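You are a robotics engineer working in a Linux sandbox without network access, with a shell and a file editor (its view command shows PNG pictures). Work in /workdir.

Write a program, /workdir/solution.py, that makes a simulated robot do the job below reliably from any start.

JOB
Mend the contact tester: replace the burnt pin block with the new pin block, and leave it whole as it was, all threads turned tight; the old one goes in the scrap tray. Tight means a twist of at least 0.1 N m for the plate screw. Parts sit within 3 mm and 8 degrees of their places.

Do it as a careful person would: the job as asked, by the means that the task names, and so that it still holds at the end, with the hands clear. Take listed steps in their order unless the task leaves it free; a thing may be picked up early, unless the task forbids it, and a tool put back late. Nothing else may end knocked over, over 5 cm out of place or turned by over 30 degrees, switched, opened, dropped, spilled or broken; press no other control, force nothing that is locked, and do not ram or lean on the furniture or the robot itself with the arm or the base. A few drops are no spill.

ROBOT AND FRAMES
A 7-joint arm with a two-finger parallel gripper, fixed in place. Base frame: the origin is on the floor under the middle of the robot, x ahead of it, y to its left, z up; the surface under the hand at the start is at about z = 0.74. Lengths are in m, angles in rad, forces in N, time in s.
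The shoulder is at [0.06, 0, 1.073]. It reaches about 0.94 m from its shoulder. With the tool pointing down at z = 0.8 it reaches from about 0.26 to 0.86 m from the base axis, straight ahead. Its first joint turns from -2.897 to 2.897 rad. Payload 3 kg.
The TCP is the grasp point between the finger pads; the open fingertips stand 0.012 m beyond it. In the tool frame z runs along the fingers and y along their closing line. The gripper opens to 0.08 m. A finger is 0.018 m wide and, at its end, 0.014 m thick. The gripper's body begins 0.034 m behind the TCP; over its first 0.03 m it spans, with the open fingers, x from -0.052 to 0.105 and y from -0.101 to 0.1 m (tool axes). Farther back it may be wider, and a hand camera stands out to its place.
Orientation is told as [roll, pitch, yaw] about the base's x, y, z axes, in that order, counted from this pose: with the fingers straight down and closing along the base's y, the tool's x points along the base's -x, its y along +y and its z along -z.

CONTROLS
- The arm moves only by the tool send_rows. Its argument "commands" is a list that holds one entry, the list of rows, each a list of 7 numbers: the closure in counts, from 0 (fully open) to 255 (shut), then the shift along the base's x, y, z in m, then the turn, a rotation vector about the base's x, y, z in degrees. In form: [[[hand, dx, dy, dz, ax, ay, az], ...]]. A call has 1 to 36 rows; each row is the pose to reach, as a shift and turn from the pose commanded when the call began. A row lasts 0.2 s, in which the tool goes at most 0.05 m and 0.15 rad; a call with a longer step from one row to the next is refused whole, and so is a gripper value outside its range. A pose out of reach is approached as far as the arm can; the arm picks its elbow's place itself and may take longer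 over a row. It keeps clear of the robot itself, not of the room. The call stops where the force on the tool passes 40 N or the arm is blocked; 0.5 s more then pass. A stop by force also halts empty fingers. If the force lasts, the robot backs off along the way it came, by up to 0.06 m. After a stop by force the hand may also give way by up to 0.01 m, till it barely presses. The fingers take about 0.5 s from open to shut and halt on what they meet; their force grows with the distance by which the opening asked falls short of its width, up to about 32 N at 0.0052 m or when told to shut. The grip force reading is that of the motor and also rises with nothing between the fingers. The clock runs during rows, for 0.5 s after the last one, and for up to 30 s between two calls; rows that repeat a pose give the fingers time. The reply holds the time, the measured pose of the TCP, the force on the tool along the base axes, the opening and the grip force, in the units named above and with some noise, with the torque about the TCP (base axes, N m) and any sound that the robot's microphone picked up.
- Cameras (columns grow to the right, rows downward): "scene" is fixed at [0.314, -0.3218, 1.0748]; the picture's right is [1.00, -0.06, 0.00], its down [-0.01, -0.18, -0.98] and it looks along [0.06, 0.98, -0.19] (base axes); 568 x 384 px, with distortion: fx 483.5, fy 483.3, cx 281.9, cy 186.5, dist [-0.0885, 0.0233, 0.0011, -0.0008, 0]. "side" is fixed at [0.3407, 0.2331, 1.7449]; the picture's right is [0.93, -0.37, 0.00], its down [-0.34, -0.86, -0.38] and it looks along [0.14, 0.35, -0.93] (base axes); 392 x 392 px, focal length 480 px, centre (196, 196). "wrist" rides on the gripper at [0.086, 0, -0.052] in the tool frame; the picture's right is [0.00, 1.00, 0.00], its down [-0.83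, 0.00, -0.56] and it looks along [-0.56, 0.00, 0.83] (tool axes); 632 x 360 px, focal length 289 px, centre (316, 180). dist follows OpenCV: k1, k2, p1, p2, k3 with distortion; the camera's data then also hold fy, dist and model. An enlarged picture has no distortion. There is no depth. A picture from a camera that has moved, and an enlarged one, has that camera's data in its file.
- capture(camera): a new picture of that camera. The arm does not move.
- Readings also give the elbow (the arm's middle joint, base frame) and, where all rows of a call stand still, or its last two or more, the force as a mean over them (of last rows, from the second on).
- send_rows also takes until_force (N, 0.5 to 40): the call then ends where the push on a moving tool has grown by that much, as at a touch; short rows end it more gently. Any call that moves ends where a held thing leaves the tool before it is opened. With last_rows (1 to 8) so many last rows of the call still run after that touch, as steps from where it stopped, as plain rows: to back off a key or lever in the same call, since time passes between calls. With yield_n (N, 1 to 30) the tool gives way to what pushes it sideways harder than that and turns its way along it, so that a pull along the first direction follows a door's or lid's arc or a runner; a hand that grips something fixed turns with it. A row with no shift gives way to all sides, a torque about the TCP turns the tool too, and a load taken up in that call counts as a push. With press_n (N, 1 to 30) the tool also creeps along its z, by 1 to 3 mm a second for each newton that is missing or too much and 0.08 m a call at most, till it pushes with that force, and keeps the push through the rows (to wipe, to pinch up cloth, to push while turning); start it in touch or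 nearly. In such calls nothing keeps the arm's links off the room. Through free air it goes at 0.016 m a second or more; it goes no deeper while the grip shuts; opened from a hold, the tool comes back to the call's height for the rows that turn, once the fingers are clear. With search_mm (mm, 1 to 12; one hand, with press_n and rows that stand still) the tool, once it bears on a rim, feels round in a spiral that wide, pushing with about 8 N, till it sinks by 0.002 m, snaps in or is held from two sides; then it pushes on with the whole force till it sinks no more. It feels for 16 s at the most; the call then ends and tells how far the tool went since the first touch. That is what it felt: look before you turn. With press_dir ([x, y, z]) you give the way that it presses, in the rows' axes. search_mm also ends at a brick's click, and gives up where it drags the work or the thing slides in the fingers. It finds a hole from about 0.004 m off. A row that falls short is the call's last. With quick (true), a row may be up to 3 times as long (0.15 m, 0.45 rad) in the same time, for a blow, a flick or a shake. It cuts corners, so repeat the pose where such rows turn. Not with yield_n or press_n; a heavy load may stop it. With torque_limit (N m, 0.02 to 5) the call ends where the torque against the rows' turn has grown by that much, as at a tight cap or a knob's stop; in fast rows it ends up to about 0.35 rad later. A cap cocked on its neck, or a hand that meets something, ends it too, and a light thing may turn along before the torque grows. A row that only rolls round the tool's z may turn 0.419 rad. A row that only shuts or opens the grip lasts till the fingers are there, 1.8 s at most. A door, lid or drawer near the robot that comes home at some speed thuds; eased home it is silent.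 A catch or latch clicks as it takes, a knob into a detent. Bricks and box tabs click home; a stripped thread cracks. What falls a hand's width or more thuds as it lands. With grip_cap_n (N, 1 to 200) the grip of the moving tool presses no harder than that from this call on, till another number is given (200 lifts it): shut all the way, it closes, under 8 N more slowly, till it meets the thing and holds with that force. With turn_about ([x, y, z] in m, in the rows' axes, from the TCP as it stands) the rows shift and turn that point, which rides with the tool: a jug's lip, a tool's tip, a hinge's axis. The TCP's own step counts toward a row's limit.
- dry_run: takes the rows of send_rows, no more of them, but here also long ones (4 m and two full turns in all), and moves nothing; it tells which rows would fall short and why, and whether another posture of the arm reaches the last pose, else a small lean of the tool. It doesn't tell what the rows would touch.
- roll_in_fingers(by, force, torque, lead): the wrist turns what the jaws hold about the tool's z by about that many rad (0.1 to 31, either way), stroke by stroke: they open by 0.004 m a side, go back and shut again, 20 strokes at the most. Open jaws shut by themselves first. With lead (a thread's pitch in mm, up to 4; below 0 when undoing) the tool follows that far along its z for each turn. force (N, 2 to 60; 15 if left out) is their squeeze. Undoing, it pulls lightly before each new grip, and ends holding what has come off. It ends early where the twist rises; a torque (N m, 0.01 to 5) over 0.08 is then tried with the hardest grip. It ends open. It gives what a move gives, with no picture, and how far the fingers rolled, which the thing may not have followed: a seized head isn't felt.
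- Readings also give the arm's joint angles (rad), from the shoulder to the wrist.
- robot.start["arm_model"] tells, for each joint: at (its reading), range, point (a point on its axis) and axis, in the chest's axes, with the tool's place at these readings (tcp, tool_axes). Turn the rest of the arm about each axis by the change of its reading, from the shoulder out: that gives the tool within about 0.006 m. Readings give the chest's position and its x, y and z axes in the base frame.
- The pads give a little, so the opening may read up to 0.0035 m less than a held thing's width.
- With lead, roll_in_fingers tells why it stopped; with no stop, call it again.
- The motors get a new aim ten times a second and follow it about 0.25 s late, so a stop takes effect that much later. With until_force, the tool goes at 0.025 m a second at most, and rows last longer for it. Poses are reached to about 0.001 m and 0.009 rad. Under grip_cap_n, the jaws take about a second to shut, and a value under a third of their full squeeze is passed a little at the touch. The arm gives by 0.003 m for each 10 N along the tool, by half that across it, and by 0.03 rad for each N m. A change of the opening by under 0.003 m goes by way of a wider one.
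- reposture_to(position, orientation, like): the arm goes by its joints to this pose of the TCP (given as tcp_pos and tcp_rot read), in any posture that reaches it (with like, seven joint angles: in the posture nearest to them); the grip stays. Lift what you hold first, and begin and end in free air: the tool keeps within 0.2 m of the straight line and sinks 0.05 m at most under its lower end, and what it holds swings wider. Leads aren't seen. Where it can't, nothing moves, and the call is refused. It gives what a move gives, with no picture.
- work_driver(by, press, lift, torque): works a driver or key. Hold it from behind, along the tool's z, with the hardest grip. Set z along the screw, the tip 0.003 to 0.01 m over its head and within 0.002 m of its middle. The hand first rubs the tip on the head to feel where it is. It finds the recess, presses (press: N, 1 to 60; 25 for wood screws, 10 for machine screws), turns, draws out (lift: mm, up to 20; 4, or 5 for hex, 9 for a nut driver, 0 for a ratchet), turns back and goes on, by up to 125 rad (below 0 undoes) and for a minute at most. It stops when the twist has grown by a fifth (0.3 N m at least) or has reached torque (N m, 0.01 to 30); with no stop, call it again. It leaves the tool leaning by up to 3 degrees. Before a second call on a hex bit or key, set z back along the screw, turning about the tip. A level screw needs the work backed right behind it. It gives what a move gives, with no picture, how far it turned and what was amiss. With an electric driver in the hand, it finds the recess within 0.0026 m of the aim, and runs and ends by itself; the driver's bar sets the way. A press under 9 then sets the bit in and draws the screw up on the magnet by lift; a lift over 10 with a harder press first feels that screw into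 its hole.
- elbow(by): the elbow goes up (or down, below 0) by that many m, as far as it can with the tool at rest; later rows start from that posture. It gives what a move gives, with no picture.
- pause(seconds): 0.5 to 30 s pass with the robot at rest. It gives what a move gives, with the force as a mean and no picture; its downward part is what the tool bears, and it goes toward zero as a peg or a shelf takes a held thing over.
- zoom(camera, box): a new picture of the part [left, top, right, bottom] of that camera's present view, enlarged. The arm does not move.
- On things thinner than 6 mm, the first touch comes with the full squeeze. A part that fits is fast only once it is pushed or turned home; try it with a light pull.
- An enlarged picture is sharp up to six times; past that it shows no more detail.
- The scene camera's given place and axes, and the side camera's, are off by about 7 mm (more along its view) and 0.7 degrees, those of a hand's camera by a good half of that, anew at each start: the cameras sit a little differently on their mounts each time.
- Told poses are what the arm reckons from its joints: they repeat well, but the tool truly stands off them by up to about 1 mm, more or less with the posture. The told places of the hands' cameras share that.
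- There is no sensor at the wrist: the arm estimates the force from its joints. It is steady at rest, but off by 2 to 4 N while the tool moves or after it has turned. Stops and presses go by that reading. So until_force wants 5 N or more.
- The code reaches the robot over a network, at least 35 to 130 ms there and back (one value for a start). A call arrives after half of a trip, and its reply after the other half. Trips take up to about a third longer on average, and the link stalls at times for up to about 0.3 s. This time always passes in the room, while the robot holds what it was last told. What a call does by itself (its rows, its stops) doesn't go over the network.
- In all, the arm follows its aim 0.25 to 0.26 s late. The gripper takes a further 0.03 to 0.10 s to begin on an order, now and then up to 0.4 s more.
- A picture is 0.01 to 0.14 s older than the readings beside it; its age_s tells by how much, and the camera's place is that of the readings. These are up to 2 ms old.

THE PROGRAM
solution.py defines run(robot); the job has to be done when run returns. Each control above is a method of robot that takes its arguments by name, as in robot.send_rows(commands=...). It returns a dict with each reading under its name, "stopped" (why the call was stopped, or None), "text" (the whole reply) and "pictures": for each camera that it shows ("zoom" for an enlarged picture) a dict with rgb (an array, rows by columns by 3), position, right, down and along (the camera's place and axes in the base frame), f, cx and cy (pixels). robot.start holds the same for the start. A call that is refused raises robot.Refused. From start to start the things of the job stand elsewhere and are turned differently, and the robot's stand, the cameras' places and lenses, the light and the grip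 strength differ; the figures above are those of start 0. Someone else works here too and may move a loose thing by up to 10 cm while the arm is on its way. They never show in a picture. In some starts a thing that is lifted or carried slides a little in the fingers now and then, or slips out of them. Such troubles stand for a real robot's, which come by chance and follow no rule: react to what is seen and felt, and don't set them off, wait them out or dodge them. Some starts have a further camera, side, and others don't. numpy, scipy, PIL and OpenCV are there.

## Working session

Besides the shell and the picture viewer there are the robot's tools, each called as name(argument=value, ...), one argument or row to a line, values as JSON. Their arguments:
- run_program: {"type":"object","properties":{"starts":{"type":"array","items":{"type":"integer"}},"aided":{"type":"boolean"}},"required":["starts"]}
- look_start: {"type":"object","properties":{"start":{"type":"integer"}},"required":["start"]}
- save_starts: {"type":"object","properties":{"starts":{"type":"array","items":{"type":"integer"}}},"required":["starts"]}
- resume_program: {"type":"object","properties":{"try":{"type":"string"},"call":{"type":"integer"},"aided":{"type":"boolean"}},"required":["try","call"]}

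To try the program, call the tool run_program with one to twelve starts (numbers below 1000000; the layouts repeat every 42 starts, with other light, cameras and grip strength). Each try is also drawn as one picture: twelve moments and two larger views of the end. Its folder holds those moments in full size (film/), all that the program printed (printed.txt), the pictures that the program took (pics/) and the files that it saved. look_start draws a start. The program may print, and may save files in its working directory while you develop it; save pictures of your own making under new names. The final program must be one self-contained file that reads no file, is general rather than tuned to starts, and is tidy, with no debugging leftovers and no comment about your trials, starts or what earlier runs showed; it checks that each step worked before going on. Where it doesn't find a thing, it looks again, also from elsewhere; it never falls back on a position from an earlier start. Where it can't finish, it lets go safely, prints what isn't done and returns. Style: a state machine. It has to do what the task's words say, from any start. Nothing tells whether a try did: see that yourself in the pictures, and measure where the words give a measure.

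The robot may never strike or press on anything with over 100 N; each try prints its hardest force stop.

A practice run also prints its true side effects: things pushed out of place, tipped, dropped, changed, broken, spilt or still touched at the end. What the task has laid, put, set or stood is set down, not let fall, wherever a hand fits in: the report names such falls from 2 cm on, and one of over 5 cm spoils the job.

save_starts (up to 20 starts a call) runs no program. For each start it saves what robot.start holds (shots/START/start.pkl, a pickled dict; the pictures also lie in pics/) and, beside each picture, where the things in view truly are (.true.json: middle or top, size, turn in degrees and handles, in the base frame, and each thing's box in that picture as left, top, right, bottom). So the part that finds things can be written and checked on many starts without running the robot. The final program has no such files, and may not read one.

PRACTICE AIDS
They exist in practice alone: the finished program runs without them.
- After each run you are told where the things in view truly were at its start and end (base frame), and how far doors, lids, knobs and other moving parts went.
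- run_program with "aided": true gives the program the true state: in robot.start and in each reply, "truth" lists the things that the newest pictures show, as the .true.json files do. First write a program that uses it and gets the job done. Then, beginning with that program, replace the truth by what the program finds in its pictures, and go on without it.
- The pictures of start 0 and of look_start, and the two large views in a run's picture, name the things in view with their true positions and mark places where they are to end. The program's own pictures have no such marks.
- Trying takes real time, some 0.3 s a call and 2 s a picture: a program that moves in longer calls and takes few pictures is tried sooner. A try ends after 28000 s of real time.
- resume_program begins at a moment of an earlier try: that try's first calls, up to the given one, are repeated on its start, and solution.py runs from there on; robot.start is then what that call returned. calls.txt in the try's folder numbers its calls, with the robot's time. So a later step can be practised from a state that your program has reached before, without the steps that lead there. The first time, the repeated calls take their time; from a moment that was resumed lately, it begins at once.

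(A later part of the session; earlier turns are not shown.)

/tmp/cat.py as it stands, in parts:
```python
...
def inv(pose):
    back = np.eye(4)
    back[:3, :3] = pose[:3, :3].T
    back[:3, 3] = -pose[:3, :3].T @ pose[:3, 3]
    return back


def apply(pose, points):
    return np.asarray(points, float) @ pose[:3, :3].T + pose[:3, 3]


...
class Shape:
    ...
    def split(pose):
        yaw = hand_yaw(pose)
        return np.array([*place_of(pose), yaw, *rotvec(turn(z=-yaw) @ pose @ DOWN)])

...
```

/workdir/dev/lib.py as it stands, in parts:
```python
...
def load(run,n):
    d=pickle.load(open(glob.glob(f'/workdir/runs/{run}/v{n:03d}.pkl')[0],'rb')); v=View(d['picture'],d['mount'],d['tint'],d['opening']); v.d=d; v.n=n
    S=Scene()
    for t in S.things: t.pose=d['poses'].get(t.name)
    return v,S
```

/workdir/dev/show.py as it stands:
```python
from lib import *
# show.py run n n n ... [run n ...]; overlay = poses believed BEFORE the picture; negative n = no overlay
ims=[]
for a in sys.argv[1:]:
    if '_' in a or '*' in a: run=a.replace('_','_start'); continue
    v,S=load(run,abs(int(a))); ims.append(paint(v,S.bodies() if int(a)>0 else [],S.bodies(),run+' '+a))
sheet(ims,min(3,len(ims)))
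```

run_program(
  starts=[8,5,21,17],
  aided=true,
)

```text
start 8: the program ran to its end; ended at 920 s after 473 calls; force stops 0; side effects: tr keeper is still touched; picture: runs/026_start8/film.png
truly, at the start (base frame, m): new pin block middle [0.421, 0.548, 0.758], turned -162.0 degrees; keeper plate middle [0.514, 0.578, 0.8], turned -45.0 degrees; brass spacer middle [0.463, 0.629, 0.811], turned -45.0 degrees; nest plate middle [0.514, 0.578, 0.831], turned -45.0 degrees; plate screw middle [0.463, 0.629, 0.822], turned -45.0 degrees; plate screw middle [0.565, 0.527, 0.822], turned -45.0 degrees; burnt pin block middle [0.531, 0.561, 0.798], turned -45.0 degrees; scrap tray top [0.613, 0.394, 0.744], turned -49.0 degrees; electric cross screwdriver middle [0.706, 0.483, 0.899], turned -45.0 degrees
truly, at the end (base frame, m): new pin block middle [0.421, 0.548, 0.758], turned -162.0 degrees; keeper plate middle [0.514, 0.577, 0.837], turned -45.0 degrees; brass spacer middle [0.337, 0.599, 0.747], turned -45.0 degrees; brass spacer middle [0.48, 0.43, 0.747], turned -45.0 degrees; nest plate middle [0.182, 0.556, 0.752], turned -45.0 degrees; plate screw middle [0.233, 0.505, 0.75], turned -64.0 degrees; burnt pin block middle [0.531, 0.561, 0.798], turned -45.0 degrees; scrap tray top [0.613, 0.394, 0.744], turned -49.0 degrees; screw stand middle [0.397, 0.737, 0.749], turned -45.0 degrees; way bar (green end pushed in: it drives in; red: o middle [0.712, 0.482, 0.848], slid to -0.005 (shut -0.005, open 0.005); electric cross screwdriver middle [0.708, 0.483, 0.899], turned -113.0 degrees; scrap tray middle [0.613, 0.394, 0.752], turned -49.0 degrees; cross screwdriver middle [0.768, 0.423, 0.841], turned -45.0 degrees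; leaflet middle [0.645, 0.873, 0.873], turned -43.0 degrees
truly, parts that move: way bar (green end pushed in: it drives in; red: o slides from -5 (shut) to 5 (open) mm: 5 at the start, -5 to 5 on the way, -5 at the end; electric cross screwdriver shaft turns from 0 (shut) to 360 (open) degrees: 0 at the start, 0 to 8672.8 on the way, 8672.8 at the end
EXPERIMENT lead(1)
Trying to take off the nest plate, the spacers and the keeper plate: the nest plate is not where it was set down.
The contact tester is mended.
sim 920 real 588 cpu 34 pics 55

start 5: the program ran to its end; ended at 845 s after 440 calls; force stops 0; side effects: tr keeper is still touched; picture: runs/026_start5/film.png
truly, at the start (base frame, m): new pin block middle [0.675, 0.515, 0.758], turned 125.0 degrees; keeper plate middle [0.549, 0.472, 0.8], turned -45.0 degrees; brass spacer middle [0.499, 0.523, 0.811], turned -45.0 degrees; nest plate middle [0.549, 0.472, 0.831], turned -45.0 degrees; plate screw middle [0.499, 0.523, 0.822], turned -45.0 degrees; burnt pin block middle [0.566, 0.455, 0.798], turned -45.0 degrees; scrap tray top [0.648, 0.288, 0.744], turned -49.0 degrees; screw stand middle [0.433, 0.631, 0.749], turned -45.0 degrees
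truly, at the end (base frame, m): new pin block middle [0.675, 0.515, 0.758], turned 125.0 degrees; keeper plate middle [0.548, 0.471, 0.836], turned -45.0 degrees; brass spacer middle [0.387, 0.478, 0.747], turned 0.0 degrees; brass spacer middle [0.514, 0.323, 0.747], turned -45.0 degrees; nest plate middle [0.244, 0.592, 0.752], turned -45.0 degrees; plate screw middle [0.296, 0.541, 0.75], turned -63.0 degrees; burnt pin block middle [0.566, 0.455, 0.798], turned -45.0 degrees; scrap tray top [0.648, 0.288, 0.744], turned -49.0 degrees; way bar (green end pushed in: it drives in; red: o middle [0.738, 0.38, 0.849], slid to -0.005 (shut -0.005, open 0.005); screw stand middle [0.433, 0.631, 0.749], turned -45.0 degrees; electric cross screwdriver middle [0.744, 0.38, 0.899], turned 75.0 degrees; scrap tray middle [0.648, 0.288, 0.752], turned -49.0 degrees; leaflet middle [0.768, 0.687, 0.873], turned -41.0 degrees; cross screwdriver middle [0.803, 0.317, 0.841], turned -45.0 degrees
truly, parts that move: way bar (green end pushed in: it drives in; red: o slides from -5 (shut) to 5 (open) mm: 5 at the start, -5 to 5 on the way, -5 at the end; electric cross screwdriver shaft turns from 0 (shut) to 360 (open) degrees: 0 at the start, 0 to 7573.7 on the way, 7573.7 at the end
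EXPERIMENT lead(2)
The contact tester is mended.
sim 845 real 538 cpu 25 pics 45

start 21: the program ran to its end; ended at 955 s after 495 calls; force stops 0; side effects: tr keeper is still touched; picture: runs/026_start21/film.png
truly, at the start (base frame, m): new pin block middle [0.443, 0.587, 0.758], turned 155.0 degrees; keeper plate middle [0.514, 0.649, 0.8], turned -45.0 degrees; brass spacer middle [0.463, 0.7, 0.811], turned -45.0 degrees; nest plate middle [0.514, 0.649, 0.831], turned -45.0 degrees; plate screw middle [0.463, 0.7, 0.822], turned -45.0 degrees; plate screw middle [0.565, 0.598, 0.822], turned -45.0 degrees; burnt pin block middle [0.53, 0.632, 0.798], turned -45.0 degrees; scrap tray top [0.613, 0.465, 0.744], turned -49.0 degrees
truly, at the end (base frame, m): new pin block middle [0.443, 0.587, 0.758], turned 155.0 degrees; keeper plate middle [0.516, 0.648, 0.837], turned -45.0 degrees; brass spacer middle [0.352, 0.655, 0.747], turned -45.0 degrees; brass spacer middle [0.479, 0.5, 0.747], turned -45.0 degrees; nest plate middle [0.224, 0.557, 0.752], turned 135.0 degrees; plate screw middle [0.274, 0.505, 0.75], turned 45.0 degrees; plate screw middle [0.173, 0.606, 0.75], turned 81.0 degrees; burnt pin block middle [0.53, 0.632, 0.798], turned -45.0 degrees; scrap tray top [0.613, 0.465, 0.744], turned -49.0 degrees; screw stand middle [0.397, 0.808, 0.749], turned -45.0 degrees; way bar (green end pushed in: it drives in; red: o middle [0.714, 0.556, 0.848], slid to -0.005 (shut -0.005, open 0.005); electric cross screwdriver middle [0.71, 0.555, 0.899], turned -82.0 degrees; scrap tray middle [0.613, 0.465, 0.752], turned -49.0 degrees; leaflet middle [0.733, 0.816, 0.873], turned -48.0 degrees; cross screwdriver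 middle [0.768, 0.494, 0.841], turned -45.0 degrees
truly, parts that move: way bar (green end pushed in: it drives in; red: o slides from -5 (shut) to 5 (open) mm: 5 at the start, -5 to 5 on the way, -5 at the end; electric cross screwdriver shaft turns from 0 (shut) to 360 (open) degrees: 0 at the start, 0 to 9685.9 on the way, 9685.9 at the end
EXPERIMENT lead(3)
Trying to take off the nest plate, the spacers and the keeper plate: the nest plate is not where it was set down.
Trying to take off the nest plate, the spacers and the keeper plate: something holds the hand down.
The contact tester is mended.
sim 955 real 593 cpu 35 pics 58

start 17: the program ran to its end; ended at 904 s after 469 calls; force stops 0; side effects: tr keeper is still touched; picture: runs/026_start17/film.png
truly, at the start (base frame, m): new pin block middle [0.374, 0.468, 0.758], turned -58.0 degrees; keeper plate middle [0.443, 0.578, 0.8], turned -45.0 degrees; brass spacer middle [0.392, 0.629, 0.811], turned -45.0 degrees; nest plate middle [0.443, 0.578, 0.831], turned -45.0 degrees; burnt pin block middle [0.46, 0.561, 0.798], turned -45.0 degrees; scrap tray top [0.542, 0.394, 0.744], turned -49.0 degrees
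truly, at the end (base frame, m): new pin block middle [0.374, 0.468, 0.758], turned -58.0 degrees; keeper plate middle [0.443, 0.577, 0.836], turned -45.0 degrees; brass spacer middle [0.281, 0.586, 0.747], turned -45.0 degrees; brass spacer middle [0.422, 0.415, 0.747], turned -45.0 degrees; nest plate middle [0.083, 0.585, 0.752], turned -45.0 degrees; plate screw middle [0.032, 0.633, 0.753], turned 180.0 degrees; plate screw middle [0.134, 0.534, 0.75], turned 9.0 degrees; burnt pin block middle [0.46, 0.561, 0.798], turned -45.0 degrees; scrap tray top [0.542, 0.394, 0.744], turned -49.0 degrees; way bar (green end pushed in: it drives in; red: o middle [0.632, 0.48, 0.848], slid to -0.005 (shut -0.005, open 0.005); screw stand middle [0.327, 0.737, 0.749], turned -45.0 degrees; electric cross screwdriver middle [0.635, 0.483, 0.899], turned 135.0 degrees; scrap tray middle [0.542, 0.394, 0.752], turned -49.0 degrees; cross screwdriver middle [0.697, 0.423, 0.841], turned -45.0 degrees; leaflet middle [0.728, 0.752, 0.873], turned -46.0 degrees
truly, parts that move: way bar (green end pushed in: it drives in; red: o slides from -5 (shut) to 5 (open) mm: 5 at the start, -5 to 5 on the way, -5 at the end; electric cross screwdriver shaft turns from 0 (shut) to 360 (open) degrees: 0 at the start, 0 to 7824.1 on the way, 7824.1 at the end
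EXPERIMENT lead(4)
Trying to take off the nest plate, the spacers and the keeper plate: the nest plate is not where it was set down.
The contact tester is mended.
sim 904 real 561 cpu 35 pics 55
```

```bash
cd /workdir; cat > dev/t32.py <<'E'
import glob,collections,sys
d=collections.defaultdict(list)
for r in sorted(glob.glob('/workdir/runs/%s*/log.txt'%sys.argv[1])):
    for l in open(r):
        if 'TRIAL' in l:
            w=l.split(); d[w[2],w[3]]+=[tuple(map(int,x.split(','))) for x in w[4:]]
for k,v in d.items(): print(k,len(v),'bad',sum(z>-8 or t>9 for s,z,t in v),[(z,t) for s,z,t in v if z>-8 or t>9])
E
python dev/t32.py 026; for s in 8 5 21 17; do ./L 026_$s 'KEEP ' | cut -d' ' -f4- | tr '\n' ';'; echo; done
```

```text
('0', '0') 49 bad 0 []
('0', '0.8') 49 bad 18 [(-3, 4), (-6, 2), (-5, 3), (-6, 2), (-6, 2), (-7, 8), (-6, 20), (-6, 2), (-6, 2), (-4, 4), (-7, 1), (-5, 2), (-6, 2), (-7, 15), (-3, 4), (-7, 1), (-2, 5), (-2, 5)]
('0', '1.5') 49 bad 18 [(-4, 4), (-4, 3), (-4, 3), (-4, 3), (-5, 3), (-7, 8), (-4, 3), (-3, 4), (-4, 4), (-6, 2), (-3, 4), (-4, 3), (-7, 1), (-3, 4), (-3, 4), (-3, 5), (-2, 5), (-2, 5)]
('1.2', '0') 49 bad 20 [(-4, 4), (-4, 3), (-7, 1), (-5, 3), (-4, 3), (-4, 3), (-5, 16), (-5, 16), (-4, 4), (-3, 4), (-3, 4), (-4, 3), (-3, 4), (-4, 3), (-2, 5), (-3, 4), (-3, 4), (-4, 3), (-4, 4), (-2, 5)]
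('1.2', '0.8') 49 bad 24 [(-3, 4), (-5, 3), (-7, 1), (-6, 15), (-4, 4), (-4, 4), (-5, 3), (-7, 9), (-5, 13), (-4, 3), (-4, 4), (-3, 4), (-6, 14), (-5, 3), (-3, 4), (-4, 3), (-6, 2), (-2, 5), (-4, 4), (-3, 4), (-4, 3), (-5, 3), (-7, 1), (-2, 5)]
('1.2', '1.5') 49 bad 25 [(-6, 15), (-4, 4), (-5, 3), (-6, 3), (-5, 3), (-4, 3), (-4, 3), (-5, 21), (-5, 6), (-4, 3), (-3, 4), (-4, 4), (-4, 3), (-4, 4), (-5, 3), (-6, 10), (-5, 3), (-3, 4), (-6, 26), (-3, 4), (-3, 4), (-4, 3), (-4, 4), (-4, 4), (-2, 5)]
0 [11.5 2.2];1 [11.5 2.5];0 [11.4 2.2];1 [11.8 1.4];0 [2.];1 [2.];0 [1.3];1 [2.];0 [1.8];1 [11.4 1.5];
0 [2.3];1 [11.8 1.4];0 [2.2];1 [2.3];0 [2.2];1 [2.];0 [10.2 2.7];1 [2.4];0 [1.5];1 [2.3];
0 [2.2];1 [2.1];0 [2.2];1 [1.7];0 [1.8];1 [2.1];0 [1.6];1 [2.3];0 [2.1];1 [12.1 2.4];
0 [11.8 1.5];1 [2.2];0 [3.4];1 [1.8];0 [1.9];1 [2.4];0 [3.2];1 [11.6 2.5];0 [1.5];1 [2.4];
```

```bash
cd /workdir; for s in 8 21 17; do ./L 026_$s | grep -v TRIAL | grep -B9 -m1 "not where" ; echo; done; ./M 026_21 0 999 | grep -B12 "holds the hand" | grep -v ">"
```

```text
 456.6 HOLD nest plate [0.5 0. 0.5] [ 0. -4.2 0. ] origin [-0.7 0. 0.7]
 510.8 FIT 23 nest plate 0.71 [ -0.9 0.5 102.2] y0.1 l[-0.3 4.1]
 510.8 HOLD nest plate [ 0.4 -0. 0.5] [ 0. -4.2 -0. ] origin [-0.8 -0. 0.8]
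 579.5 FIT 25 nest plate 0.77 [-223.1 -149.9 94.1] y-0.3 l[ 0.1 39.4]
 579.5 HOLD nest plate [1. 0. 1.9] [ 0. -14.6 -0. ] origin [-3.4 -0. 2. ]
 588.1 LOWER ('nest plate', '[-219.9 -149.7 35.6] y-0.0 l[-0.1 24.6]')
 594.0 FIT 26 nest plate 0.22 [-218.2 -149. 36.4] y-2.4 l[ 1. 25.]
 607.7 RUN ('HUNT 0.75', '[-221.6 -149.8 0. ] y0.2 l[ 0.2 -0. ]') cpu7.9
 629.2 RIGHT_WAY_ROUND ('0.77', '[-221.8 -149.8 -0.2] y0.2 l[ 0.1 -0.1]')
 629.2 SETBACK the nest plate is not where it was set down

 467.7 HOLD nest plate [ 0.2 -0. 0.3] [-0. -3.4 0.1] origin [-0.7 -0. 0.5]
 521.7 FIT 23 nest plate 0.83 [ 0.2 -0.4 102.8] y0.1 l[-0.1 2.5]
 521.7 HOLD nest plate [ 0.4 -0. 0.2] [ 0. -2.7 0. ] origin [-0.4 -0. 0.4]
 589.7 FIT 25 nest plate 0.85 [ 279.9 -190.1 97.4] y179.8 l[ 0.6 -25.1]
 589.7 HOLD nest plate [-0.4 -0. -0.1] [-0.1 -0.3 0.1] origin [-0.5 0. -0.1]
 598.5 LOWER ('nest plate', '[ 280.8 -189.8 36.3] y179.9 l[ -0.1 -24.6]')
 604.5 FIT 26 nest plate 0.12 [ 285.1 -190.3 36.9] y-177.4 l[ 1.2 -25. ]
 615.6 RUN ('HUNT 0.68', '[ 283.3 -190.3 0.6] y179.7 l[ 0.3 -0.1]') cpu8.0
 637.4 RIGHT_WAY_ROUND ('0.76', '[ 283. -190.4 0.2] y179.7 l[0.1 0. ]')
 637.4 SETBACK the nest plate is not where it was set down

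 452.2 HOLD nest plate [0.5 0.1 0.2] [ 0.1 -4. 0.3] origin [-0.5 0.1 0.5]
 506.6 FIT 23 nest plate 0.74 [ -0.5 -0.3 103.3] y0.2 l[0.1 0.1]
 506.6 HOLD nest plate [ 0. -0. -0.] [0. 0. 0.] origin [ 0. -0. -0.]
 572.4 FIT 25 nest plate 0.74 [-259.8 -150.1 94.5] y-0.1 l[ 0.3 28.6]
 572.4 HOLD nest plate [ 0.3 -0. 0.2] [ 0. -3.7 0. ] origin [-0.6 -0. 0.4]
 581.9 LOWER ('nest plate', '[-259.8 -149.6 36.1] y0.2 l[-0.1 24.4]')
 588.3 FIT 26 nest plate 0.16 [-262.1 -156.3 36. ] y7.2 l[-3.2 24.8]
 602.0 RUN ('HUNT 0.73', '[-262.4 -149.6 -0.9] y-0.2 l[0.2 0.1]') cpu8.8
 624.3 RIGHT_WAY_ROUND ('0.77', '[-262.4 -149.5 -0.7] y-0.2 l[ 0.2 -0.1]')
 624.3 SETBACK the nest plate is not where it was set down

 666.7 [ 85.8 -269.2 18.3] y179.8 l[-0.1 0.1] F [-0.7 0. 0.3] T0.10 o57.7 
 667.9 [ 86. -269.2 18.3] y179.8 l[-0.1 0.1] F [-1. 0. 0.] T0.08 o57.7 
 669.1 [ 85.5 -271. 18.3] y-179.9 l[ 0.6 -0.2] F [-1.4 1. -1.5] T0.12 o57.7 
 671.5 [ 85.6 -269.8 14.1] y180.0 l[ 0.5 -0.1] F [-0.5 0. 4.4] T0.02 o57.7 
 671.5 LOWER ('nest plate', '[ 79.8 -269.7 0.6] y180.0 l[ 0.3 -0.1]')
 673.1 [ 85.6 -270. 14.1] y179.9 l[ 0.5 -0. ] F [ 0.5 0.4 -0.6] T-0.06 o71.6 
 674.2 [ 85.6 -270.1 13.2] y179.8 l[ 0.4 -0. ] F [0.1 0.1 0.9] T0.10 o71.6 TOUCH3
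 674.2 SETBACK something holds the hand down
```

```bash
cd /workdir/dev; python - <<'E'
from lib import *
for n in range(79,90):
    v,S=load('025_start6',n); print(n,round(v.focal),[(apply(inv(S.base.pose),t['centre']).round(3).tolist(),t['tilt']) for t in v.d['truth'] if t['name']=='plate screw'])
E
python show.py 025_6 -79 -80 -81 -82 -85 -89
```

```text
79 335 [([-0.066, -0.097, 0.004], 79), ([0.087, -0.165, 0.014], 79)]
80 324 [([-0.066, -0.097, 0.004], 79), ([0.087, -0.165, 0.014], 79)]
81 323 [([-0.066, -0.097, 0.004], 79), ([0.087, -0.165, 0.014], 79)]
82 372 [([-0.066, -0.097, 0.004], 79), ([0.087, -0.165, 0.014], 79)]
83 347 [([-0.066, -0.097, 0.004], 79), ([0.087, -0.165, 0.014], 79)]
84 346 [([-0.066, -0.097, 0.004], 79), ([0.087, -0.165, 0.014], 79)]
85 294 [([-0.066, -0.097, 0.004], 79), ([0.087, -0.165, 0.014], 79)]
86 289 [([-0.066, -0.097, 0.004], 79), ([0.067, -0.016, 0.152], 79)]
87 289 [([-0.066, -0.097, 0.004], 79), ([0.066, -0.017, 0.108], 79)]
88 299 [([-0.066, -0.097, 0.004], 79), ([0.066, -0.016, 0.092], 79)]
89 866 [([-0.066, -0.097, 0.004], 79), ([0.066, -0.016, 0.092], 79)]
```

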